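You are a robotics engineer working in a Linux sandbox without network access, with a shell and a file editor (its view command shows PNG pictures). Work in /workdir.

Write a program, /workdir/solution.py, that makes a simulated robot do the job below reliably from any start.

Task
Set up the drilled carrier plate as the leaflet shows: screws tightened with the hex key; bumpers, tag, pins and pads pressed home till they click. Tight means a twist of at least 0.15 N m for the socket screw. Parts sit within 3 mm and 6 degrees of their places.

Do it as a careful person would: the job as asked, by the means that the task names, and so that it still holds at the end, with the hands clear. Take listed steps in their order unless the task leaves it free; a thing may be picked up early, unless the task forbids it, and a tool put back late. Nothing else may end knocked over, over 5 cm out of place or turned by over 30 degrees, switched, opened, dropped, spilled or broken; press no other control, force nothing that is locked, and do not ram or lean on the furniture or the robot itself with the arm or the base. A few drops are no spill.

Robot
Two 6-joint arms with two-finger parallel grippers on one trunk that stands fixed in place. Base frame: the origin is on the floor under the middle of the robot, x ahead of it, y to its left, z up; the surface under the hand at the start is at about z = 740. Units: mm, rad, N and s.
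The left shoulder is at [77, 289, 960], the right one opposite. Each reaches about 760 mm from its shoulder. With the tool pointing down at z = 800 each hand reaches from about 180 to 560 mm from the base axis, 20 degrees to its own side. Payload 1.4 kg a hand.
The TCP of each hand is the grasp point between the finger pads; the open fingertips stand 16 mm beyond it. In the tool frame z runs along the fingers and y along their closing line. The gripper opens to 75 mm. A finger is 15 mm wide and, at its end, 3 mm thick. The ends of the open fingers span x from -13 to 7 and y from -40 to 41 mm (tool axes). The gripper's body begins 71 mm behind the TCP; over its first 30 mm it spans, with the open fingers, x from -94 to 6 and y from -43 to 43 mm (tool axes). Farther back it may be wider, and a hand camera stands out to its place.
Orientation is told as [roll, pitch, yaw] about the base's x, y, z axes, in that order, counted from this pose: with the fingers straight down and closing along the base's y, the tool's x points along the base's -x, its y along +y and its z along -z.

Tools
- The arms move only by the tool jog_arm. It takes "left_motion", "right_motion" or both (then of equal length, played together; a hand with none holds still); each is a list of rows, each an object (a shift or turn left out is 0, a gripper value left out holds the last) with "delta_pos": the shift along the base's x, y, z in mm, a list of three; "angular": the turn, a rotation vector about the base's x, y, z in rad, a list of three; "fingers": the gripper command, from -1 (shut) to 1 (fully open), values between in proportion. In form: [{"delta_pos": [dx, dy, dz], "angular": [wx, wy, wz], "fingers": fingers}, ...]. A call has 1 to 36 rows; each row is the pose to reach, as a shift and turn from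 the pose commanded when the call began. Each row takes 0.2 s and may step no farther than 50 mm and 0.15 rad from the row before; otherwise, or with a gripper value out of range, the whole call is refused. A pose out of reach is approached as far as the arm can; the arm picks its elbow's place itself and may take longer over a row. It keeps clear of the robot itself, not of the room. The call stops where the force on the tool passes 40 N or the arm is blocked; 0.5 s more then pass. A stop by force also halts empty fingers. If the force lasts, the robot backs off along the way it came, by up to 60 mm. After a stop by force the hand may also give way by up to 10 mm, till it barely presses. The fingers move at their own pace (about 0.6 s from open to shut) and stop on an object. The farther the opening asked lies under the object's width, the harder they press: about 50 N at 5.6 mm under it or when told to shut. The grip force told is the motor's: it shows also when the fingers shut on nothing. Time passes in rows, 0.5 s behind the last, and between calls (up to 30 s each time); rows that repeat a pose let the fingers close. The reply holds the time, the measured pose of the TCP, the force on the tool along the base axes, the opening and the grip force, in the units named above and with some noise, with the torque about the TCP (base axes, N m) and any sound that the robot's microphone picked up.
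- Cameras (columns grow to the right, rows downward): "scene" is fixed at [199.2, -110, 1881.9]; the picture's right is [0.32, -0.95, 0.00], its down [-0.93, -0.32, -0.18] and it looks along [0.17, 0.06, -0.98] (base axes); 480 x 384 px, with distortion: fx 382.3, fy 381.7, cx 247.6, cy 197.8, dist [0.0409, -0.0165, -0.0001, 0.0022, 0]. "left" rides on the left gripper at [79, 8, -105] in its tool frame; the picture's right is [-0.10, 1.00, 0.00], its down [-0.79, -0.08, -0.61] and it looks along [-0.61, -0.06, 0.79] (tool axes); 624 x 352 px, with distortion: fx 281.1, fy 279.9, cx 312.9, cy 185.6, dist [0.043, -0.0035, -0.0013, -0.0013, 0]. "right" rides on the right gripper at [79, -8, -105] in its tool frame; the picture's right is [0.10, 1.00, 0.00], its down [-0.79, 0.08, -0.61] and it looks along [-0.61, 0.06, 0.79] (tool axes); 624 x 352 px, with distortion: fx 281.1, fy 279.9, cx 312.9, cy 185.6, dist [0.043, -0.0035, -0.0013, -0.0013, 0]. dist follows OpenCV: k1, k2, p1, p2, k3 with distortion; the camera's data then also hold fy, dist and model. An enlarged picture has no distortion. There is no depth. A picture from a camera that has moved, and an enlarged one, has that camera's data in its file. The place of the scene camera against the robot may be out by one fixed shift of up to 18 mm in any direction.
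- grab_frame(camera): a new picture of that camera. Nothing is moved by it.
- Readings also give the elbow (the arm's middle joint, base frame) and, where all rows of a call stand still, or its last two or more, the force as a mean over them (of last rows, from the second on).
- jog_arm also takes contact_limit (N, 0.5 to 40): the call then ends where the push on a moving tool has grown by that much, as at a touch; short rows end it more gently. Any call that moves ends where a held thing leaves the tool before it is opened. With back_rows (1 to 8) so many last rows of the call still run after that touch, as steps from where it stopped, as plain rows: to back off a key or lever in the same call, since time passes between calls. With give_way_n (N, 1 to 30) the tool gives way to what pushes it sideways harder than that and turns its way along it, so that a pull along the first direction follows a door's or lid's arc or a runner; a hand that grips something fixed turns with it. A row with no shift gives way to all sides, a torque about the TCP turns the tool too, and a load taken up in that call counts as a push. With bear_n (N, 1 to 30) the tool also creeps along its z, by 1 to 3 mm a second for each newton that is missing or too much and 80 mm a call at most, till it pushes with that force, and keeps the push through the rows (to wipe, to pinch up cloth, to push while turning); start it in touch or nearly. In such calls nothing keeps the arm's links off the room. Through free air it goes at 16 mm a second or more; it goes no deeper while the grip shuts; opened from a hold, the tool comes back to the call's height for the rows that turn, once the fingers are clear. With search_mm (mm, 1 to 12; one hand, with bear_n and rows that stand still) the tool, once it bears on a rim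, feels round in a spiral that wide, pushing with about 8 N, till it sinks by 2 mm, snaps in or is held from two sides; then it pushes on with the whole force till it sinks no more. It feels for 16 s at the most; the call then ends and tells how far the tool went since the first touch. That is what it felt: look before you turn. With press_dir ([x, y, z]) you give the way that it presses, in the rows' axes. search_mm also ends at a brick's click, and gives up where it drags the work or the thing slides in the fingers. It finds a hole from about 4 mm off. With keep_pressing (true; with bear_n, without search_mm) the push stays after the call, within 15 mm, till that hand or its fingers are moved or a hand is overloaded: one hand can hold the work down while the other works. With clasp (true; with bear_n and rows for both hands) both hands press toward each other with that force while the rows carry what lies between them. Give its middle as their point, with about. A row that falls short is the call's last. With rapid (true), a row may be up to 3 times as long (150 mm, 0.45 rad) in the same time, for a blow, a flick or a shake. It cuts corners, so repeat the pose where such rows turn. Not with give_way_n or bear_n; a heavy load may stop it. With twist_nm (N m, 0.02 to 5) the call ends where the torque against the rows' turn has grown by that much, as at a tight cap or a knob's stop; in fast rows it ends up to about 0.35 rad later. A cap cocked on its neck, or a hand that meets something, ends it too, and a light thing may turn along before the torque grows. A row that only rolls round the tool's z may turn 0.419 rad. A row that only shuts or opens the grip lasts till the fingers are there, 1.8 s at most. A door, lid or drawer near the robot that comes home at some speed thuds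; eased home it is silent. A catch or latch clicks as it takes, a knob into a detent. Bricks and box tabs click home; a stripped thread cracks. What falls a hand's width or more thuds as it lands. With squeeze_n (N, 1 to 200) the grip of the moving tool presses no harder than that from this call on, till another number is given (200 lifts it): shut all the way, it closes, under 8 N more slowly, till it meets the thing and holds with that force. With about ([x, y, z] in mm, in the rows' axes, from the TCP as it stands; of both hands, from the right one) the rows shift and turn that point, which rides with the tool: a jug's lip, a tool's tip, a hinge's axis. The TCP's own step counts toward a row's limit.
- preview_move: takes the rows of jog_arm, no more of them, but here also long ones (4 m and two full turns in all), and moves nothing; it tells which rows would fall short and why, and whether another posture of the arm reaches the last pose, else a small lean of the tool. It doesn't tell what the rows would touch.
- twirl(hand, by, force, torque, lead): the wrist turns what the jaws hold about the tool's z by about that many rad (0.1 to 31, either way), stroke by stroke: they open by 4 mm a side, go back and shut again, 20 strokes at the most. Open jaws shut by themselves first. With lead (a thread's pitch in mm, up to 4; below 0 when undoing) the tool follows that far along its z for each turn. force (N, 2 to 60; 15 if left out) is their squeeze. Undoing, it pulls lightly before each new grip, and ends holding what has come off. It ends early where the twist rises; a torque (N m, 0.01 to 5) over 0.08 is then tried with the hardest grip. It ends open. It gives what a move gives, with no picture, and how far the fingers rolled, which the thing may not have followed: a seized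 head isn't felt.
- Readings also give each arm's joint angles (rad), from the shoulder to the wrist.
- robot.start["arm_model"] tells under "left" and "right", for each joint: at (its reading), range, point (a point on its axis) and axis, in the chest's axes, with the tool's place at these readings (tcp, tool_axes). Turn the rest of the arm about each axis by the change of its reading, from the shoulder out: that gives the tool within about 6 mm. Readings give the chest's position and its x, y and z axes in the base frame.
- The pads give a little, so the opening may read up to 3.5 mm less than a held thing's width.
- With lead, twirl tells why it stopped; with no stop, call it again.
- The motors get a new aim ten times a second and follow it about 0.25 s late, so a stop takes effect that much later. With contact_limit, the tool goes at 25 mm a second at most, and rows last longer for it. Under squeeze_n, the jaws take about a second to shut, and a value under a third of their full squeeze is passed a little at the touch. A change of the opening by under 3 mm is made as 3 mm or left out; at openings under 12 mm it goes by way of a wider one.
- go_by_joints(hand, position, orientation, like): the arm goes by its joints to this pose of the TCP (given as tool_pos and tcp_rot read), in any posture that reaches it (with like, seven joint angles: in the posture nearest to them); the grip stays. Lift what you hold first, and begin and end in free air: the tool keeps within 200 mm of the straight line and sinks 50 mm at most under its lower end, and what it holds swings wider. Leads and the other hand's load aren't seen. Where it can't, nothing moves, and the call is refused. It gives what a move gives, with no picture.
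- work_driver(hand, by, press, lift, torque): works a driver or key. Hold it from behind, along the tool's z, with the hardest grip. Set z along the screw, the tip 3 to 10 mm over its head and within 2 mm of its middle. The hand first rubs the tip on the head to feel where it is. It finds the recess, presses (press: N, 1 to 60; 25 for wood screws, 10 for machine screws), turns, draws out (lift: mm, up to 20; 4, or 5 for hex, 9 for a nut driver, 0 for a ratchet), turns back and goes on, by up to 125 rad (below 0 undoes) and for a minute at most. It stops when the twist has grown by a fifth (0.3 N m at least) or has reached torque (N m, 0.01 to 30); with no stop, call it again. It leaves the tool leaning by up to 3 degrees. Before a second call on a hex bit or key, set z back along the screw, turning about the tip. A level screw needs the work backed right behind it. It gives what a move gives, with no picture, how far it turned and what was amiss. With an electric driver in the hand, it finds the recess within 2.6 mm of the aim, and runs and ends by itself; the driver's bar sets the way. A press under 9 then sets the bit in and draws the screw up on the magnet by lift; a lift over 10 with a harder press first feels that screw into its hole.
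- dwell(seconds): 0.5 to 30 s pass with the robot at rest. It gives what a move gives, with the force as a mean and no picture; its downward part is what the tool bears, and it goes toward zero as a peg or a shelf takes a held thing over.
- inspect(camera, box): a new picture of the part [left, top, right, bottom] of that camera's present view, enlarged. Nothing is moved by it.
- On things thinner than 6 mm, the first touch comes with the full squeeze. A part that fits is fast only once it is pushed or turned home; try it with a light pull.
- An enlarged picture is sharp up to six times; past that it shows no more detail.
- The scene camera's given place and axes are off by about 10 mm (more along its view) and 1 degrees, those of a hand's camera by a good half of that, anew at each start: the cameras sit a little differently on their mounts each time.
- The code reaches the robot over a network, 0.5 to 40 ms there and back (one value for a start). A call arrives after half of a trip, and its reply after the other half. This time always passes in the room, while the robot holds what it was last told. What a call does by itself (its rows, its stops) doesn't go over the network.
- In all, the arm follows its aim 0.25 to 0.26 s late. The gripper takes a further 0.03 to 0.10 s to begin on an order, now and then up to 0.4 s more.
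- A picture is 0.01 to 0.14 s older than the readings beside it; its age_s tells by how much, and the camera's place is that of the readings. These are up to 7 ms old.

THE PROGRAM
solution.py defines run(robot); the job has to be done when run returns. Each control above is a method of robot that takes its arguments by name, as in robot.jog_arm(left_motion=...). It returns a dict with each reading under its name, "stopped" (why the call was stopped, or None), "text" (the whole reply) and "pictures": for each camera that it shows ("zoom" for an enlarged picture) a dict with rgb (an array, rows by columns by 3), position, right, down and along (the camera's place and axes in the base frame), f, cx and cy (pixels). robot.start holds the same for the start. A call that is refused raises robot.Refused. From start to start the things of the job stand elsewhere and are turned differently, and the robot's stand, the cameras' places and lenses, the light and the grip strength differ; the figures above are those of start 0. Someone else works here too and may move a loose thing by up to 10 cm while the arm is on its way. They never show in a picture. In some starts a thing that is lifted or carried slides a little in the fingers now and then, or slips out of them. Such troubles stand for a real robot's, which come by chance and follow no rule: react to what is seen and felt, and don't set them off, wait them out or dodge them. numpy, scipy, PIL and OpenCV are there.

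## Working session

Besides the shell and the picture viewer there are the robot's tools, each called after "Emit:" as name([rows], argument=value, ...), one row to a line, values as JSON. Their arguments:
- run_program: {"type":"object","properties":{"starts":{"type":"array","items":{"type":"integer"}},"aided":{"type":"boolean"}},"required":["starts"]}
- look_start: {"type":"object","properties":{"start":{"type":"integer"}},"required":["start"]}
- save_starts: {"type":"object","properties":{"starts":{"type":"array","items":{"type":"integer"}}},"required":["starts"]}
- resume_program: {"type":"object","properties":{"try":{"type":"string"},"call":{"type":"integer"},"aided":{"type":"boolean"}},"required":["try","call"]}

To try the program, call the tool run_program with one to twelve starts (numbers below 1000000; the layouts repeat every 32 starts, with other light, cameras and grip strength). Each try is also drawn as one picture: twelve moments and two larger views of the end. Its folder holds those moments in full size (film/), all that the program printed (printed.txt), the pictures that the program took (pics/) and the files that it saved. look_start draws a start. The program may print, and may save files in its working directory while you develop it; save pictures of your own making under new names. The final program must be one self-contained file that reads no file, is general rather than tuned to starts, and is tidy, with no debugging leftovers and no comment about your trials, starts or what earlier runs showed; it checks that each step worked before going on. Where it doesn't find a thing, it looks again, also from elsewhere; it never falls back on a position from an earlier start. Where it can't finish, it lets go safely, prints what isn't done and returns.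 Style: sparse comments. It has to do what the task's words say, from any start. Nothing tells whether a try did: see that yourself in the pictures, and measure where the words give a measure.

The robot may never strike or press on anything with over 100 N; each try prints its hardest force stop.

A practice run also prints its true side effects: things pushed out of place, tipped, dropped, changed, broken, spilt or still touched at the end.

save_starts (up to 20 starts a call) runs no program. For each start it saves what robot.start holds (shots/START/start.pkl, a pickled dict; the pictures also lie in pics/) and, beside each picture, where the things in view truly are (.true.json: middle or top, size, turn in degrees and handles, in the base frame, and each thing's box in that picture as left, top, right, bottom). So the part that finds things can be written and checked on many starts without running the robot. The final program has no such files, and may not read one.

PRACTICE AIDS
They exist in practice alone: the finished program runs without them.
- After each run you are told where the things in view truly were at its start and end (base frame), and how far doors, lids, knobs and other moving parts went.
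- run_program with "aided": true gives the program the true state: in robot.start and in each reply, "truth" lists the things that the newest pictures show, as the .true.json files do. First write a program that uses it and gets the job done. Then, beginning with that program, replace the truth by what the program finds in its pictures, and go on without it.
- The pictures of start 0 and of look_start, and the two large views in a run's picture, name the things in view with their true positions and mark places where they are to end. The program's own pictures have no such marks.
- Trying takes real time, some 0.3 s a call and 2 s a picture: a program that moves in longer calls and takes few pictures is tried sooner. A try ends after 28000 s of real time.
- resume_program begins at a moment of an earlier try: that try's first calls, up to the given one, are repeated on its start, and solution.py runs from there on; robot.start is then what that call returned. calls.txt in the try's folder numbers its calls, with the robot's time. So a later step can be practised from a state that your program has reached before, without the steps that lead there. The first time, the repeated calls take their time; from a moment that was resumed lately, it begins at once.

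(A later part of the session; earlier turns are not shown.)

View /workdir/v/a.png

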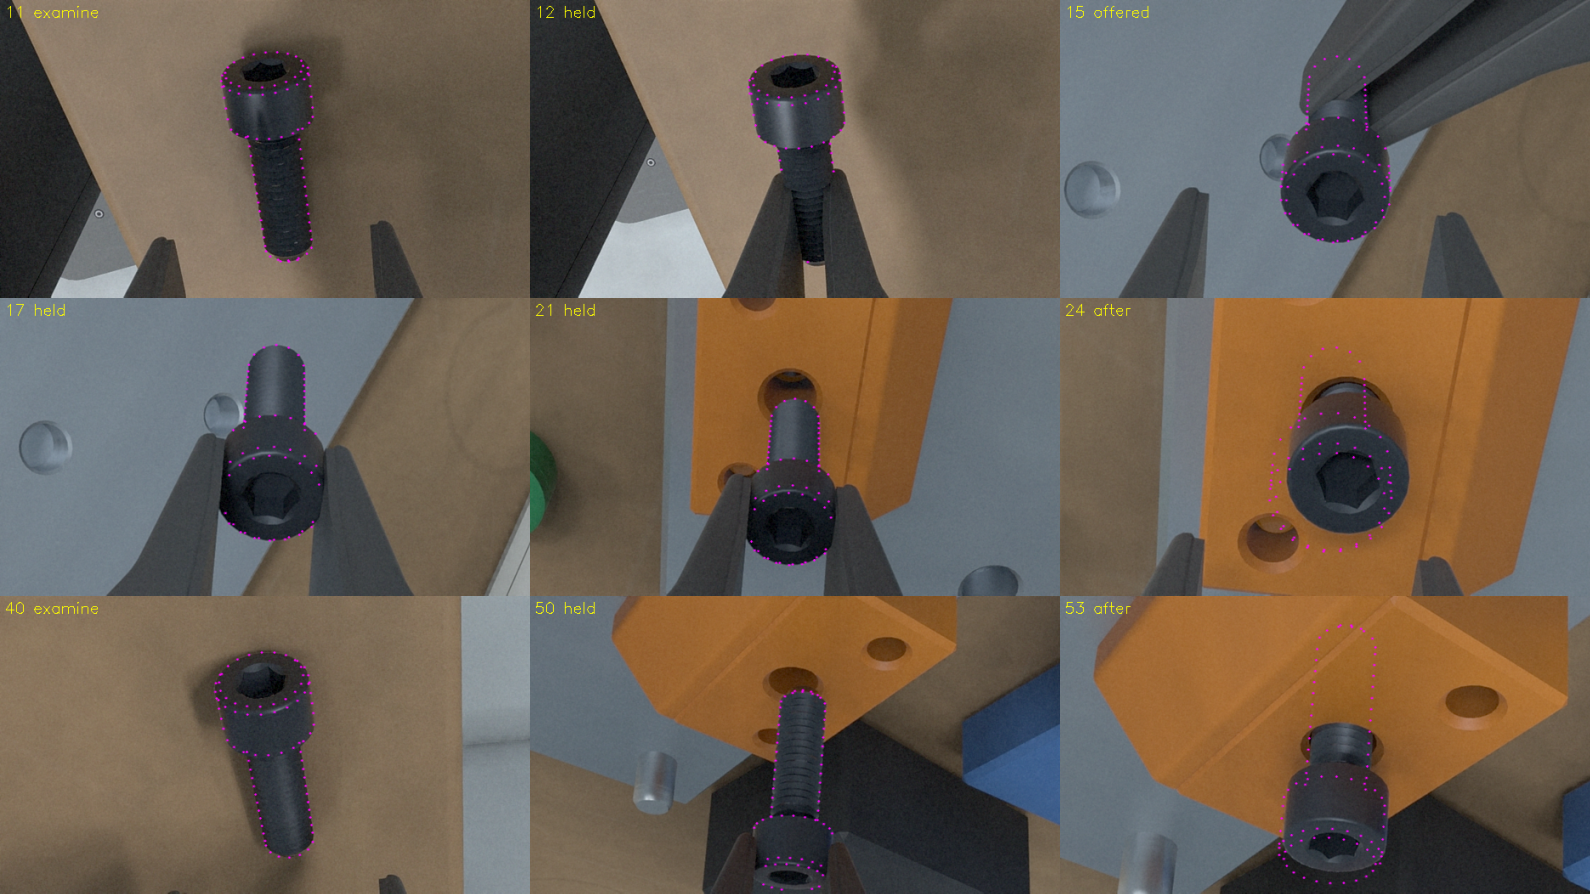

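```bash
cd /workdir; sed -n 1,150p src/c_vision.py
```

```text
# ---------------------------------------------------------------- pictures and model fitting

def ramp(x, zero, one):
    return np.clip((x - zero) / (one - zero), 0, 1)


def make_colours():
    """How well each tone fits each colour. A tone is log red/green, log blue/green and log green, counted from the bench's."""
    u, v, light = (np.indices(TONE_COUNT).reshape(3, -1).T * TONE_STEP + TONE_LOW).T
    grey = ramp(v - u, 0.15, 0.4) * ramp(u, -0.7, -0.58) * ramp(v, 0, 0.1)
    return {'wood': ramp(np.hypot(u, v), 0.22, 0.12) * ramp(light, -1.1, -0.8),
            'green': ramp(-u - 1.5 * np.maximum(v, 0), 0.35, 0.7),
            'blue': ramp(v, 0.5, 0.62) * ramp(u, -0.5, -0.62),
            'red': ramp(u, 0.5, 0.75) * ramp(v, -0.25, -0.1),
            'orange': ramp(u, 0.16, 0.27) * ramp(v, -0.1, -0.26),
            'brass': ramp(v, -0.22, -0.42) * ramp(abs(u + 0.05), 0.37, 0.27),
            'black': ramp(light - 0.5 * (v - u), -0.7, -1.0) * ramp(abs(u + 0.15), 0.55, 0.4) * ramp(v, -0.3, -0.15),
            'steel': grey * ramp(light, -1.0, -0.75) * (1 - 0.55 * ramp(light, 0.25, 0.45)),
            'pale': grey * ramp(light, -0.7, -0.4)}


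TONE_LOW, TONE_STEP, TONE_COUNT = np.float32([-1.2, -0.9, -2.0]), np.float32([0.05, 0.05, 0.085]), (44, 40, 34)
COLOURS = make_colours()


def tones(rgb, wood):
    mix = np.float32([[1, -1, 0], [0, -1, 1], [0, 1, 0]])
    cells = cv2.transform(cv2.log(rgb + 3), np.c_[mix, -mix @ wood - TONE_LOW] / TONE_STEP[:, None]) + 0.5
    u, v, light = (np.uint16(cells[..., i].clip(0, count - 1)) for i, count in enumerate(TONE_COUNT))
    return (u * TONE_COUNT[1] + v) * TONE_COUNT[2] + light


def find_wood(views):
    """The log colour of the bench in one camera's pictures."""
    logs = np.log(np.vstack([view.blurred(1)[::5, ::5].reshape(-1, 3) for view in views]) + 3)
    wood = np.array([0.15, 0, -0.27])
    for _ in range(2):
        off = logs - wood
        wood = np.median(logs[norm(off - off[:, 1:2], axis=1) < 0.13], axis=0)
    return np.float32(wood)


class View:
    """One picture, freed of distortion; camera axes are right, down, along."""

    def __init__(self, pic):
        self.rgb = np.ascontiguousarray(pic['rgb'])
        self.size = np.array(self.rgb.shape[1::-1])
        K = np.array([[pic['f'], 0, pic['cx'] - 0.5], [0, pic.get('fy', pic['f']), pic['cy'] - 0.5], [0, 0, 1]])
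        self.lens = K, np.array(pic.get('dist', np.zeros(5)), float)
        if self.lens[1].any():
            K = cv2.getOptimalNewCameraMatrix(*self.lens, self.size, 0)[0]
            where = cv2.initUndistortRectifyMap(*self.lens, None, K, self.size, cv2.CV_32FC2)
            self.rgb = cv2.remap(self.rgb, *where, cv2.INTER_CUBIC, borderMode=cv2.BORDER_REPLICATE)
        self.f, self.c = np.diag(K)[:2], K[:2, 2]
        self.told = frame(Rotation.from_matrix(np.c_[pic['right'], pic['down'], pic['along']]).as_matrix(), pic['position'])

    @functools.lru_cache(7)
    def blurred(self, step):
        return cv2.GaussianBlur(self.rgb.astype(np.float32), (0, 0), 0.6 * step)

    def tones(self):
        return tones(self.blurred(1), self.arm.wood)

    def project(self, P):
        return P[..., :2] / np.maximum(P[..., 2:], 1) * self.f + self.c

    def rays(self, uv):
        x = (np.asarray(uv, float) - self.c) / self.f
        return np.concatenate([x, np.ones_like(x[..., :1])], -1)

    def on_level(self, uv, z):
        d = self.rays(uv) @ self.pose[:3, :3].T
        return self.pose[:3, 3] + d * ((z - self.pose[2, 3]) / np.minimum(d[..., 2], -0.05))[..., None]

    def outline(self, shape, M, margin=0):
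        """Which pixels the shape covers."""
        mask = np.zeros(self.size[::-1], np.uint8)
        for hull in shape.hulls:
            P = apply(inv(self.pose) @ M, hull)
            near, far = P[P[:, 2] <= 12], P[P[:, 2] > 12]
            if len(far):
                cuts = near[:, None] + (far - near[:, None]) * ((12 - near[:, None, 2:]) / (far[:, 2:] - near[:, None, 2:]))
                uv = self.project(np.vstack([far, cuts.reshape(-1, 3)]))
                cv2.fillConvexPoly(mask, cv2.convexHull(np.int32(uv * 4)), 1, shift=2)
        grow = int(min(40, margin * self.f[0] / max(norm(apply(M, shape.middle) - self.pose[:3, 3]), 60) + 0.5))
        return cv2.dilate(mask, np.ones((2 * grow + 1,) * 2, np.uint8)) > 0

    def inside(self, uv, margin=0):
        return ((uv >= margin) & (uv <= self.size - 1 - margin)).all(-1)

    def sample(self, uv, step=1):
        flat = uv.reshape(len(uv), -1, 2).astype(np.float32)
        got = cv2.remap(self.blurred(step), flat, None, cv2.INTER_LINEAR, borderMode=cv2.BORDER_REPLICATE)
        return got.reshape(*uv.shape[:-1], 3)


def visible_edges(shape, M, view, C, blockers):
    """Edge samples of the shape at M that the camera at C can see; blockers are (shape, pose, margin)."""
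    rows = shape.edges(apply(inv(M), C[:3, 3]))
    P = apply(inv(C) @ M, rows[:, :3])
    rows = rows[(P[:, 2] > 20) & view.inside(view.project(P), 4)]
    for other, N, grow in [(shape, M, -shape.sunk), *blockers]:
        if len(rows):
            rows = rows[~other.hides(apply(inv(N), C[:3, 3]), apply(inv(N) @ M, rows[:, :3]), grow)]
    return rows


def find_edges(rows, M, view, C, pivot, spread, colour):
    """For each sample: the strongest picture edges across it, and how its image moves with a twist about the pivot."""
    W = inv(C) @ M
    P = apply(W, rows[:, :3])
    uv = view.project(P)
    along = view.project(P + 0.05 * rows[:, 3:6] @ W[:3, :3].T) - uv
    across = unit(along)[:, ::-1] * (1, -1)
    slope = np.stack([((view.project(P + 0.05 * e) - uv) * across).sum(1) / 0.05 for e in (inv(C) @ pivot)[:3, :3].T], 1)
    J = np.c_[slope, np.cross(apply(inv(pivot) @ M, rows[:, :3]), slope)]
    scale = view.f[0] / P[:, 2]
    reach = np.clip(2.5 * np.percentile(np.sqrt(((J @ spread) * J).sum(1)), 80), 3, 90)
    step = 1 if reach < 17 else 2 if reach < 40 else 4
    s = np.arange(-int(reach / step) - 3, int(reach / step) + 4) * step
    side = np.array([-1, 0, 1]) * np.clip(0.45 * np.median(scale), step, 3 * step)
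    grid = uv[:, None, None] + s[:, None, None] * across[:, None, None] + side[:, None] * unit(along)[:, None, None]
    line = view.sample(grid, step).mean(2)
    change = line[:, 2:] - line[:, :-2]
    g = norm(change, axis=2) / np.sqrt(3)
    g = np.where(rows[:, 10:11] * change.sum(2) > 0, 0, g)
    a, b, c = g[:, :-2], g[:, 1:-1], g[:, 2:]
    where = s[2:-2] + step * np.clip(0.5 * (a - c) / np.minimum(a - 2 * b + c, -1e-6), -0.5, 0.5)
    strength = np.where((b > a) & (b >= c), b * b / (b * b + 30), 0)
    if colour:
        like = COLOURS[colour].take(tones(line, view.arm.wood))
        outward = ((view.project(P + 0.05 * rows[:, 6:9] @ W[:3, :3].T) - uv) * across).sum(1)[:, None]
        inner, outer = np.where(outward > 0, like[:, :-4], like[:, 4:]), np.where(outward > 0, like[:, 4:], like[:, :-4])
        strength = strength * np.where(rows[:, 6:9].any(1)[:, None], (0.55 + 0.45 * inner) * (1 - 0.45 * outer), 1)
    best = np.argsort(-strength, axis=1)[:, :5]
    blur = np.hypot(0.45 * step, 0.17 * scale)
    return J, np.take_along_axis(where, best, 1), np.take_along_axis(strength, best, 1), rows[:, 9], blur


class Fit:
    def __init__(self, pose, cov, score, count):
        self.pose, self.cov, self.score, self.count = pose, cov, score, count


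def fit(shape, M, shots, sigma, pivot=None, blockers=(), search=True, colour=None):
    """Fit the pose M to the shots, a list of (view, camera pose); sigma is its doubt as a twist in the pivot frame."""
    pivot = M if pivot is None else pivot
```

```bash
cd /workdir; sed -n 150,186p src/c_vision.py
```

```text
    pivot = M if pivot is None else pivot
    prior = np.diag(np.square(sigma)) if np.ndim(sigma) == 1 else sigma
    firm = np.linalg.inv(prior)
    rng = np.random.default_rng(0)
    x, spread = np.zeros(6), prior
    for stage in range(0 if search else 1, 3):
        now = pivot @ twist(x) @ inv(pivot) @ M
        found = [find_edges(rows, now, view, C, pivot @ shift(x[:3]), spread, colour) for view, C in shots
                 for rows in [visible_edges(shape, now, view, C, blockers(view) if blockers else ())] if len(rows) > 3]
        if not found:
            return Fit(M, prior, 0.0, 0)
        J, where, strength, weight, blur = (np.concatenate(a) for a in zip(*found))
        dx = np.zeros(6)
        if stage == 0:
            k = rng.permutation(len(J))[:260]
            for _ in range(6):
                tries = dx + rng.standard_normal((200, 6)) @ np.linalg.cholesky(spread).T
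                tries[0] = dx
                width = np.hypot(blur[k], 0.3 * np.sqrt(((J[k] @ spread) * J[k]).sum(1)))
                miss = ((tries @ J[k].T)[:, :, None] - where[k]).astype(np.float32) / width[:, None].astype(np.float32)
                gain = (np.maximum(1 - miss * miss / 5, 0) ** 2 * strength[k].astype(np.float32)).max(2) @ weight[k]
                cost = 0.5 * ((tries @ firm) * tries).sum(1) - 60 * gain / max(weight[k].sum(), 40)
                elite = tries[np.argsort(cost)[:16]]
                dx = elite[:6].mean(0)
                spread = 0.8 * np.cov(elite.T) + 0.1 * spread
        for widen in (2.5, 1.8, 1.3, 1, 1) if stage < 2 else (1.3, 1, 1):
            miss = where - (J @ dx)[:, None]
            like = strength * np.exp(-0.5 * (miss / (1.6 * widen * blur[:, None])) ** 2)
            pick = like.argmax(1)[:, None]
            miss, like = np.take_along_axis(miss, pick, 1)[:, 0], np.take_along_axis(like, pick, 1)[:, 0]
            w = 0.3 * weight * like / blur ** 2
            cov = np.linalg.inv((J.T * w) @ J + firm)
            dx = dx + cov @ ((J.T * w) @ miss - firm @ (x + dx))
        x = np.r_[x[:3] + dx[:3], rotvec(rot(dx[3:]) @ rot(x[3:]))]
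        spread = 4 * cov
    return Fit(pivot @ twist(x) @ inv(pivot) @ M, cov, float(like @ weight / weight.sum()), len(J))
```

```bash
cd /workdir; wc -l src/*.py dev/*.py; cat src/d_arm.py
```

```text
    98 src/a_geom.py
   288 src/b_shapes.py
   186 src/c_vision.py
   311 src/d_arm.py
    69 src/e_plate.py
   247 src/f_world.py
   313 src/g_plan.py
   181 src/h_moves.py
   149 src/i_hands.py
    73 src/j_fit.py
    65 dev/base.py
    29 dev/cal0.py
    22 dev/drive.py
    34 dev/drive_ins.py
     5 dev/ed.py
    62 dev/ex5.py
    15 dev/fing.py
    53 dev/harness.py
    12 dev/let.py
    64 dev/lib.py
    21 dev/pfit.py
    12 dev/plot.py
     7 dev/show.py
    17 dev/t1.py
    18 dev/t10.py
    58 dev/t11.py
    18 dev/t12.py
    13 dev/t13.py
     7 dev/t14.py
     6 dev/t15.py
    23 dev/t2.py
    12 dev/t20.py
    10 dev/t21.py
     5 dev/t22.py
    28 dev/t23.py
    18 dev/t24.py
    11 dev/t25.py
    30 dev/t26.py
    16 dev/t27.py
    10 dev/t28.py
    21 dev/t3.py
    36 dev/t30.py
    11 dev/t31.py
    15 dev/t4.py
    52 dev/t40.py
    16 dev/t41.py
    31 dev/t42.py
    62 dev/t5.py
    12 dev/t50.py
    11 dev/t51.py
    15 dev/t52.py
    28 dev/t53.py
     5 dev/t54.py
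    13 dev/t55.py
     7 dev/t56.py
     9 dev/t6.py
    13 dev/t7.py
    10 dev/t8.py
    16 dev/t9.py
    12 dev/vw.py
  3011 total


# ---------------------------------------------------------------- arms

class Trouble(Exception):
    """A step did not work."""


class Stopped(Trouble):
    """A move ended early."""


BASES = {'left': np.array([60.0, 300, 960]), 'right': np.array([60.0, -300, 960])}
UPPER_ARM, FOREARM, FOREARM_RISE = 264.0, np.hypot(245, 60), np.arctan2(60, 245)
JOINT_LOW = np.array([-2.0, -1.536, -1.12, -3.107, -1.536, -2.06])
JOINT_HIGH = np.array([2.0, 2.059, 1.483, -0.035, 1.536, 2.06])
JOINT_AXES = (2, 1, 1, 1, 0, 2)
STIFFNESS = np.array([80.0, 80, 80, 10, 10, 10])
PLAY = np.array([2.2, 0, 0, 0, 1.5, 1.3]) / 1000
FRICTION_LAG = np.array([1.9, 6, 4.5, 4.5, 4.5, 4]) / 1000 + PLAY
MOST_LAG = 0.18
GIVE = np.array([1, 0.75, 0.6, 4.9, 5, 5]) / 1000
SAG = np.array([1.05, 2.5, 6, 4]) / 1000
LINK_MASSES = ((1.47, (0, 0, 132)), (0.98, (122, 0, 54)), (0.47, (0, 0, -55)), (0.4, (0, 0, -5)), (0.6, (0, 0, -80)))
FLANGE = frame(DOWN, (-44, 0, -166.3))
# Doubt of the reading errors: joint offsets, flex under gravity, twist of the base, twist of the tool.
ERROR_DOUBT = np.r_[[0.04] * 6, 0.0005, 0.0015, 0.002, 0.003, 5, 5, 6, 0.012, 0.012, 0.002, 1.5, 1.5, 2.5, 0.01, 0.01, 0.01]


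def links(q):
    frames = [frame(rz(q[0]))]
    for R, p in ((ry(q[1]), (20, 0, 0)), (ry(q[2]), (0, 0, 264)), (ry(q[3]), (245, 0, 60)), (rx(q[4]), (0, 0, -74)),
                 (rz(q[5]), (0, 0, 0))):
        frames.append(frames[-1] @ frame(R, p))
    return frames


def forward(q):
    return links(q)[-1] @ FLANGE


def backward(M):
    """Joint angles for one tool pose or a stack of them, counted from the arm's base."""
    x, z = M[..., :3, 0], M[..., :3, 2]
    w = M[..., :3, 3] - 166.3 * z - 44 * x
    yaw = np.arctan2(w[..., 1], w[..., 0])
    out = np.stack([np.cos(yaw), np.sin(yaw), 0 * yaw], -1)
    side = np.arcsin(np.clip(z[..., 1] * out[..., 0] - z[..., 0] * out[..., 1], -1, 1))
    tilt = np.arctan2((z * out).sum(-1), -z[..., 2])
    r, h = np.hypot(w[..., 0], w[..., 1]) - 20 - 74 * np.sin(tilt), w[..., 2] + 74 * np.cos(tilt)
    d = np.hypot(r, h)
    shoulder = np.pi / 2 - np.arctan2(h, r) - np.arccos(np.clip((UPPER_ARM ** 2 + d * d - FOREARM ** 2) / (2 * UPPER_ARM * d), -1, 1))
    elbow = np.pi / 2 + FOREARM_RISE - np.arccos(np.clip((UPPER_ARM ** 2 + FOREARM ** 2 - d * d) / (2 * UPPER_ARM * FOREARM), -1, 1))
    ahead = out * np.cos(tilt)[..., None] + EZ * np.sin(tilt)[..., None]
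    roll = np.arctan2(-(M[..., :3, 1] * ahead).sum(-1), -(x * ahead).sum(-1))
    return np.stack([yaw, shoulder, elbow, -tilt - shoulder - elbow, side, roll], -1)


def joint_slack(q):
    return np.minimum(q - JOINT_LOW, JOINT_HIGH - q).min(-1)


def joint_torques(q, point, force, torque=(0, 0, 0), upto=6):
    return np.array([(np.cross(point - F[:3, 3], force) / 1000 + torque) @ F[:3, a] * (j < upto)
                     for j, (F, a) in enumerate(zip(links(q), JOINT_AXES))])


def gravity_torques(q):
    frames = links(q)
    moment, mass, torques = np.zeros(3), 0.0, []
    for j in range(5, 0, -1):
        m, p = LINK_MASSES[j - 1]
        moment, mass = moment + m * apply(frames[j], p), mass + m
        lever, axis = moment - mass * frames[j][:3, 3], frames[j][:3, JOINT_AXES[j]]
        torques.append(9.81e-3 * (lever[0] * axis[1] - lever[1] * axis[0]))
    return np.array(torques[:0:-1])


def between(A, B, s):
    return frame(rot(s * rotvec(B[:3, :3] @ A[:3, :3].T)) @ A[:3, :3], (1 - s) * A[:3, 3] + s * B[:3, 3])


def gap(A, B):
    return norm(A[:3, 3] - B[:3, 3]), norm(rotvec(A[:3, :3] @ B[:3, :3].T))


class Link:
    """The robot, with its latest readings."""

    def __init__(self, robot):
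        self.robot, self.reply, self.heard = robot, robot.start, ''

    def call(self, name, **arguments):
        try:
            reply = getattr(self.robot, name)(**arguments)
        except self.robot.Refused as refusal:
            raise Trouble(f'{name} was refused: {refusal}')
        if 'left_tool_pos' in reply:
            self.reply = reply
        self.heard += ' '.join(re.findall('heard:.*', reply['text'].lower()))
        return reply


class Arm:
    """One arm. Poses are true ones in the base frame; joint angles are as the motors read them."""

    def __init__(self, link, name):
        self.link, self.name, self.base = link, name, BASES[name]
        self.mirror = np.array([1, np.sign(self.base[1]), 1])
        self.sent = self.reading()
        self.first = View(link.reply['pictures'][name])
        self.eye = self.mount = inv(self.sent) @ self.first.told
        self.errors, self.local = np.zeros(len(ERROR_DOUBT)), np.eye(4)
        self.goal = self.motors = self.links = self.command = backward(shift(-self.base) @ self.sent)
        self.side, self.drift, self.skew, self.sightings = np.zeros(6), np.zeros(6), np.zeros(3), []
        self.held = self.grip = self.span = self.wood = None

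    def reading(self):
        reply = self.link.reply
        return frame(Rotation.from_euler('xyz', reply[self.name + '_tcp_rot']).as_matrix() @ DOWN, reply[self.name + '_tool_pos'])

    def track(self, reading):
        self.motors = backward(shift(-self.base) @ reading)
        self.links = np.clip(self.links, self.motors - PLAY, self.motors + PLAY)

    def joints(self):
        """Where the links stand, allowing for the play and the give of the gears."""
        return self.links - GIVE * STIFFNESS * (self.command - self.motors)

    def width(self):
        return self.link.reply[self.name + '_grip_width']

    def hand(self):
        return make_hand(round(self.width() * 2) / 2)

    def model(self, q, errors, torques=None):
        flex = (SAG + errors[6:10]) * (gravity_torques(q) if torques is None else torques)
        return shift(self.base) @ twist(errors[10:16]) @ forward(q + errors[:6] + np.r_[0, flex, 0]) @ twist(errors[16:])

    def pose(self, q=None):
        return self.local @ self.model(self.joints() if q is None else q, self.errors)

    def rough(self, M):
        """Joint angles for a pose or a stack of poses, leaving out the flex."""
        root = self.local @ shift(self.base) @ twist(self.errors[10:16])
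        return backward(inv(root) @ M @ inv(twist(self.errors[16:]))) - self.errors[:6]

    def solve(self, M):
        q = rough = self.rough(M)
        for _ in range(2):
            q = rough - np.r_[0, (SAG + self.errors[6:10]) * gravity_torques(q), 0]
        return q

    def aimed(self, radius, z, bearing, tilt, roll=0.0):
        return frame(rz(bearing) @ ry(-tilt) @ rz(roll) @ DOWN, self.base * (1, 1, 0) + rz(bearing) @ (radius, 0, z))

    def play(self, joints, width=None, **options):
        for start in range(0, len(joints), 36):
            poses = [shift(self.base) @ forward(q) for q in joints[start:start + 36]]
            rows = [{'delta_pos': (M[:3, 3] - self.sent[:3, 3]).tolist(),
                     'angular': rotvec(M[:3, :3] @ self.sent[:3, :3].T).tolist()} for M in poses]
            if width is not None:
                rows[0]['fingers'] = float(np.clip(width / 37.5 - 1, -1, 1))
            reply = self.link.call('jog_arm', **{self.name + '_motion': rows}, **options)
            self.sent, self.command = poses[-1], joints[start + len(poses) - 1]
            for q in joints[start:start + 36]:
                self.links = np.where(abs(q - self.command) > 0.02, q, self.links)
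            self.track(self.reading())
            if reply['stopped'] or 'out of reach' in reply['text']:
                self.sent, self.goal, self.command = self.reading(), self.motors, self.motors
                raise Stopped(reply['stopped'] or 'the arm fell short')

    def glide(self, path, step=35.0, turn=0.12, rest=1, width=None, **options):
        """Command the joints along a path, easing in and out."""
        path = np.array([self.command, *path])
        fine = np.vstack([path[:1]] + [np.linspace(a, b, int(abs(b - a).max() / 0.1) + 2)[1:] for a, b in zip(path, path[1:])])
        poses = [forward(q) for q in fine]
        cost = [max(d / step, a / turn, abs(j).max() / (1.5 * turn), 1e-6)
                for (d, a), j in zip(map(gap, poses, poses[1:]), np.diff(fine, axis=0))]
        along = np.r_[0, np.cumsum(cost)]
        pace = np.ones(1)
        while pace.sum() < along[-1]:
            count = np.arange(len(pace) + 1)
            pace = np.minimum(1, 0.4 * (1 + np.minimum(count, count[::-1])))
        marks = np.cumsum(pace) / pace.sum() * along[-1]
        rows = np.stack([np.interp(marks, along, column) for column in fine.T], 1)
        self.play([*rows, *[rows[-1]] * rest], width, **options)

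    def load(self, q, weight):
        """The joint offsets that carry the held thing."""
        middle = apply(forward(q) @ self.grip, self.held.shape.middle) if self.held else np.zeros(3)
        return joint_torques(q, middle, weight * EZ) * (1 / STIFFNESS + GIVE)

    def follow(self, path, learn=0.3, press=0.0, **options):
        """Go along a path of joint angles, making up for load and friction; part of the miss is learnt for the next move."""
        rows, start, weight = [], self.joints(), self.held.kind.weight if self.held else 0
        self.drift = self.drift * np.exp(-norm(path[-1] - start) / 0.5)
        for before, q in zip([start, *path], path):
            self.side = np.clip(self.side + (q - before) / 0.002, -1, 1)
            rows.append(q + self.drift + self.side * FRICTION_LAG + self.load(q, weight - press))
        self.glide(rows, **options)
        self.goal = path[-1]
        note('land', self, start, learn, options)
        self.drift = self.drift + learn * np.clip(self.goal - self.joints(), -0.04, 0.04)

    def line(self, M, step=20.0, **options):
        start = self.pose(self.goal)
        distance, turn = gap(start, M)
        count = int(max(distance / 10, turn / 0.06)) + 1
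        path = [self.solve(between(start, M, (i + 1) / count)) for i in range(count)]
        if joint_slack(np.array(path)).min() < 0:
            raise Trouble('a straight move leaves the reach of the arm')
        self.follow(path, step=step, **options)

    def settle(self, M, tolerance=0.5, point=(0, 0, 0), tries=6):
        """Trim the command until this point of the tool stands where pose M puts it."""
        for _ in range(tries):
            miss = (apply(self.pose(), point) - apply(M, point)) * (1, 1, 0.6)
            if norm(miss) < tolerance and gap(self.pose(), M)[1] < 0.012 * max(1, 2 * tolerance):
                break
            self.follow([self.solve(M)], 0.4, step=10)

    def bear(self, M, force, point, torque=(0, 0, 0), step=15.0):
        """Aim at pose M and add the joint offsets that make this point of the tool push with the force."""
        self.goal = self.solve(M)
        push = joint_torques(self.goal, apply(forward(self.goal), point), force, np.array(torque)) * (1 / STIFFNESS + GIVE)
        push *= min(1, MOST_LAG / max(abs(push).max(), 1e-9))
        aim = self.goal + self.drift + self.side * FRICTION_LAG + push
        self.glide([np.clip(aim, JOINT_LOW + 0.02, JOINT_HIGH - 0.02)], step=step, turn=0.08, rest=2)

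    def fingers(self, width, squeeze=200):
        self.play([self.command], width, squeeze_n=squeeze)

    def look(self, points=None, least=104):
        """A picture, enlarged to the given points of the room if any."""
        if points is None:
            view = View(self.link.call('grab_frame', camera=self.name)['pictures'][self.name])
        else:
            seen = apply(inv(self.pose() @ self.eye), points)
            seen = np.c_[(seen[:, :2] / np.maximum(seen[:, 2:], 10)).clip(-1.3, 1.3), np.ones(len(seen))]
            uv = cv2.projectPoints(seen, np.zeros(3), np.zeros(3), *self.first.lens)[0][:, 0].clip(0, self.first.size)
            size = self.first.size * min(1, max(least / self.first.size[0], (np.ptp(uv, axis=0) / self.first.size).max()))
            corner = ((uv.min(0) + uv.max(0) - size) / 2).clip(0, self.first.size - size)
            view = View(self.link.call('inspect', camera=self.name, box=[int(v) for v in (*corner, *(corner + size))])['pictures']['zoom'])
        self.track(shift(-self.skew) @ view.told @ inv(self.mount))
        view.joints, view.motors, view.reading, view.arm, view.hand = self.joints(), self.motors, self.reading(), self, self.hand()
        self.place(view)
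        return view

    def place(self, view):
        view.tool = self.pose(view.joints)
        view.pose = view.tool @ self.eye

    def find_fingers(self):
        """Measure where the camera sits on the gripper, from the fingers in its picture."""
        self.link.call('dwell', seconds=0.5)
        view, hand = self.look(), self.hand()
        self.mount = inv(self.reading()) @ view.told
        rough = max((fit(hand, shift(self.mount[:3, 2] * d), [(view, self.mount)], [5, 5, 5, 0.01, 0.01, 0.01], self.mount)
                     for d in (-12, 0, 12)), key=lambda f: f.score)
        if rough.score < 0.65:
            return False
        self.eye = inv(rough.pose) @ self.mount
        shots = [(self.look(apply(self.pose(), box(-5, 5, y - 8, y + 8, -28, 22))), self.mount) for y in (-40, 40)]
        fine = fit(hand, rough.pose, shots + [(view, self.mount)], [1.5, 1.5, 1.5, 0.008, 0.008, 0.008], search=False)
        self.eye = inv(fine.pose) @ self.mount
        return fine.score > 0.62

    def match_readings(self, views):
        """The poses told with the pictures and with the readings differ by a fixed shift; measure it."""
        A = np.vstack([np.c_[np.eye(3), view.reading[:3, :3]] for view in views] + [0.1 * np.eye(3, 6)])
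        x = np.linalg.lstsq(A, np.concatenate([(view.told - view.reading)[:3, 3] for view in views] + [np.zeros(3)]), rcond=None)[0]
        self.skew, self.mount = x[:3], frame(self.mount[:3, :3], x[3:])
        for view in views:
            view.joints = view.joints + backward(shift(-self.base - self.skew) @ view.told @ inv(self.mount)) - view.motors
            self.place(view)

    def viewing(self, spot, R, distance, ray=(0, -0.25, 1)):
        """The tool pose of orientation R from which the camera sees the spot along this ray."""
        camera = frame(R) @ self.eye
        return frame(R, spot - camera[:3, 3] - distance * camera[:3, :3] @ unit(ray))

    def add_sighting(self, view, found, pivot):
        doubt = 3 * found.cov + np.diag(np.square([0.4, 0.4, 0.4, 0.003, 0.003, 0.003]))
        self.sightings.append((view.joints, gravity_torques(view.joints), inv(view.pose) @ found.pose @ pivot, inv(pivot),
                               np.linalg.inv(np.linalg.cholesky(doubt))))

    def misfit(self, errors, plate):
        misses = []
        for q, torques, seen, pivot, weight in self.sightings:
            D = pivot @ inv(plate) @ self.model(q, errors, torques) @ self.eye @ seen
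            miss = weight @ np.r_[D[:3, 3], (D - D.T)[(2, 0, 1), (1, 2, 0)] / 2]
            misses.append(miss / (1 + miss @ miss / 30) ** 0.25 if len(self.sightings) > 3 else miss)
        return np.concatenate(misses + [errors / ERROR_DOUBT])


def calibrate(arms, plate, fixed=False):
    """Fit the arms' reading errors, and unless fixed the plate's place, to all sightings of the plate."""
    count = len(ERROR_DOUBT)

    def moved(x):
        return plate if fixed else plate @ frame(rz(x[-1]), (x[-3], x[-2], 0))

    def misfit(x):
        return np.concatenate([arm.misfit(x[i * count:(i + 1) * count], moved(x)) for i, arm in enumerate(arms)] + [x[-3:] / 50])

    scale = np.r_[np.tile(ERROR_DOUBT, len(arms)), 10, 10, 0.03]
    x = least_squares(misfit, np.r_[np.concatenate([arm.errors for arm in arms]), 0, 0, 0], x_scale=scale, max_nfev=5).x
    for i, arm in enumerate(arms):
        arm.errors, arm.local = x[i * count:(i + 1) * count], np.eye(4)
    return moved(x)
```

```bash
cd /workdir; cat src/j_fit.py; cat dev/drive.py dev/drive_ins.py; cat solution.py
```

```text
# ---------------------------------------------------------------- fitting the parts

CLICKING = (BUMPER, TAG, THIN_PIN, THICK_PIN, PAD)


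class Fitter(Handler):
    def sight(self, arm, seat, doubt):
        """Measure the held part, and the plate around its seat, from where the hand is."""
        thing, world, spot = arm.held, self.world, apply(seat.pose, (0, 0, seat.entry))
        wide = arm.look()
        close = arm.look(np.vstack([around(thing, arm.pose() @ arm.grip, 6), spot + box(-16, 16, -16, 16, 0, 0)]))
        note('view', wide, 'wide', 'plate', world.plate)
        others = world.blockers(thing)
        self.fit_held(arm, close, 0.5 * doubt, others(close)[1:])
        found = fit(PLATE, world.plate, [(view, view.pose) for view in (wide, close)], [doubt] * 3 + [0.004 * doubt] * 3, shift(spot),
                    lambda view: [b for b in others(view) if b[0] is not PLATE] + [(thing.shape, view.tool @ arm.grip, 0.8)])
        note('plate', found.score, found.count, untwist(shift(-spot) @ found.pose @ inv(world.plate) @ shift(spot)) * (1, 1, 1, 57, 57, 57))
        if found.score > 0.35:
            arm.local = world.plate @ inv(found.pose) @ arm.local
        return found.score > 0.35

    def offset(self, arm, seat):
        return apply(inv(seat.pose) @ arm.pose(), arm.grip[:3, 3])

    def push(self, arm, seat, tool, force):
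        """Press the held part down with this force; returns its height over the seat."""
        arm.bear(self.aim(arm, seat.pose, tool, max(self.offset(arm, seat)[2], 0)), -force * EZ, arm.grip[:3, 3])
        note('push', force, self.offset(arm, seat), np.degrees((inv(seat.pose) @ arm.pose() @ arm.grip)[:2, 2]), 'F', np.array(self.link.reply[arm.name + '_wrist_force']), arm.width())
        return self.offset(arm, seat)[2]

    def enter(self, arm, seat, tool):
        """Bring the held part over its seat and get it started there."""
        self.travel(arm, self.aim(arm, seat.pose, tool, seat.entry + 14))
        self.sight(arm, seat, 2.0)
        for dx, dy in ((0, 0), (0, 0), (1.2, 0), (-1.2, 0), (0, 1.2), (0, -1.2)):
            nudge = shift(rz(heading(tool[:3, 0])) @ (dx, dy, 0))
            arm.line(nudge @ self.aim(arm, seat.pose, tool, seat.entry + 3.5), step=8)
            self.sight(arm, seat, 1.0)
            note('hover', self.offset(arm, seat))
            hover = nudge @ self.aim(arm, seat.pose, tool, seat.entry + 3.5)
            arm.settle(hover, 0.8, arm.grip[:3, 3], 3)
            note('settled', self.offset(arm, seat))
            arm.line(shift(0, 0, -6) @ hover, step=3, learn=0)
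            note('touch', self.offset(arm, seat))
            if any(self.push(arm, seat, tool, force) < seat.entry - 3 for force in (2, 4, 7)):
                return
            self.sight(arm, seat, 1.0)
            x, y, z = self.offset(arm, seat)
            note('seen', x, y, z)
            if z < seat.entry - 1.5 or z < seat.entry - 0.4 and np.hypot(x, y) < 0.6:
                return
            self.push(arm, seat, tool, 0)
            arm.line(self.aim(arm, seat.pose, tool, seat.entry + 9), step=8)
        raise Trouble(f'the {seat.kind.name} does not go in at {seat.name}')

    def press(self, arm, seat, tool):
        """Push the started part home: till it clicks if it is of that sort, else till it is seen to be down."""
        for force in (8, 12, 16, 20, 24, 30) if seat.kind in CLICKING else (3, 6, 12):
            try:
                self.push(arm, seat, tool, force)
            except Stopped:
                break
            if seat.kind in CLICKING:
                if 'snap' in self.link.heard:
                    break
            elif self.offset(arm, seat)[2] < 1.5 and self.sight(arm, seat, 1.0) and self.offset(arm, seat)[2] < 1.0:
                break
        note('pressed', force, self.link.heard, self.offset(arm, seat))
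        home = 'snap' in self.link.heard if seat.kind in CLICKING else self.offset(arm, seat)[2] < 1.5
        self.push(arm, seat, tool, 0)
        return home
exec(open('/workdir/dev/drive_ins.py').read().split('def run(robot)')[0])
def run(robot):
    job,spy=restore(robot)
    if job is None:
        job=Handler(spy);job.survey();print(check_world(job.world,startno()));checkpoint(job,'survey')
    job.__class__=Fitter
    W=job.world;steps=make_steps(W)
    for seat in [steps[0][1],steps[1][1],steps[0][0],steps[1][0],steps[3][1]]:
      if any(t.home and norm(t.pose-seat.pose)<1 for t in W.things): continue
      try:
        arm,thing,tool=carry(job,seat)
        job.link.heard=''
        job.enter(arm,seat,tool)
        print(seat.name,seat.kind.name,job.press(arm,seat,tool))
        job.let_go(arm);thing.pose,thing.home=seat.pose,True
        job.rise(arm)
        note('view',arm.look(around(thing,thing.pose,6)),'after',thing.kind.name,thing.pose)
        checkpoint(job,seat.name+' '+seat.kind.name)
      except Trouble as e:
        print('trouble',seat.name,seat.kind.name,e)
        break
      finally: keep(VIEWS,f'/workdir/dev/ins{startno()}b.pkl');pickle.dump(LANDS,open(f'/workdir/dev/lands{startno()}.pkl','wb'))
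def carry(job,seat,only=9):
    W=job.world
    plans=[(p,t) for t in W.all(seat.kind) if not t.home for p in [plan_route(W,job.arms,t,[seat])] if p and len(p[1])<=only]
    if not plans: raise Trouble('no plan')
    (cost,legs,_,tool),thing=min(plans,key=lambda p:p[0][0])
    note('=====',seat.name,seat.kind.name,[(l.arm.name,l.aloft,l.width,round(np.degrees(angle(l.take[:3,2],-EZ)))) for l in legs if l.take is not None],'lean',np.degrees(angle(tool[:3,2],-EZ)),cost,'t',job.link.reply['t'])
    for leg in legs:
        if leg.aloft: job.hand_over(thing,leg)
        elif leg.take is not None:
            if leg.before: job.set_down(leg.before.arm,leg.leave@inv(leg.before.grasp),leg.leave)
            job.pick(thing,leg)
    return legs[-1].arm,thing,tool
def run(robot):
    job,spy=restore(robot)
    if job is None:
        job=Handler(spy);job.survey();print(check_world(job.world,startno()),[(x.kind.name,round(x.fill,2)) for x in job.world.things if x.fill<.55]);checkpoint(job,'survey')
    job.__class__=Fitter
    W=job.world;steps=make_steps(W)
    for seat in [steps[0][1],steps[0][0],steps[2][4],steps[3][0],steps[3][1],steps[4][0],steps[4][2],steps[5][0]]:
      try:
        arm,thing,tool=carry(job,seat)
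        job.enter(arm,seat,tool)
        job.link.heard=''
        for F in (5,8,12,16,20,25,30):
            z=job.push(arm,seat,tool,F)
            if job.link.heard or (seat.kind is GUIDE and z<1): break
        job.push(arm,seat,tool,2);job.sight(arm,seat,1.);note('seated',job.offset(arm,seat));job.push(arm,seat,tool,0)
        job.let_go(arm);thing.pose,thing.home=seat.pose,True
        job.rise(arm)
        note('view',arm.look(around(thing,thing.pose,14)),'after',thing.kind.name,thing.pose)
        checkpoint(job,seat.name+' '+seat.kind.name)
      except Trouble as e:
        print('trouble',seat.name,seat.kind.name,e);break
      finally: keep(VIEWS,f'/workdir/dev/ins{startno()}b.pkl')
import sys
sys.path.insert(0,'/workdir/dev')
from harness import *
exec(open('/workdir/dev/drive.py').read())
```

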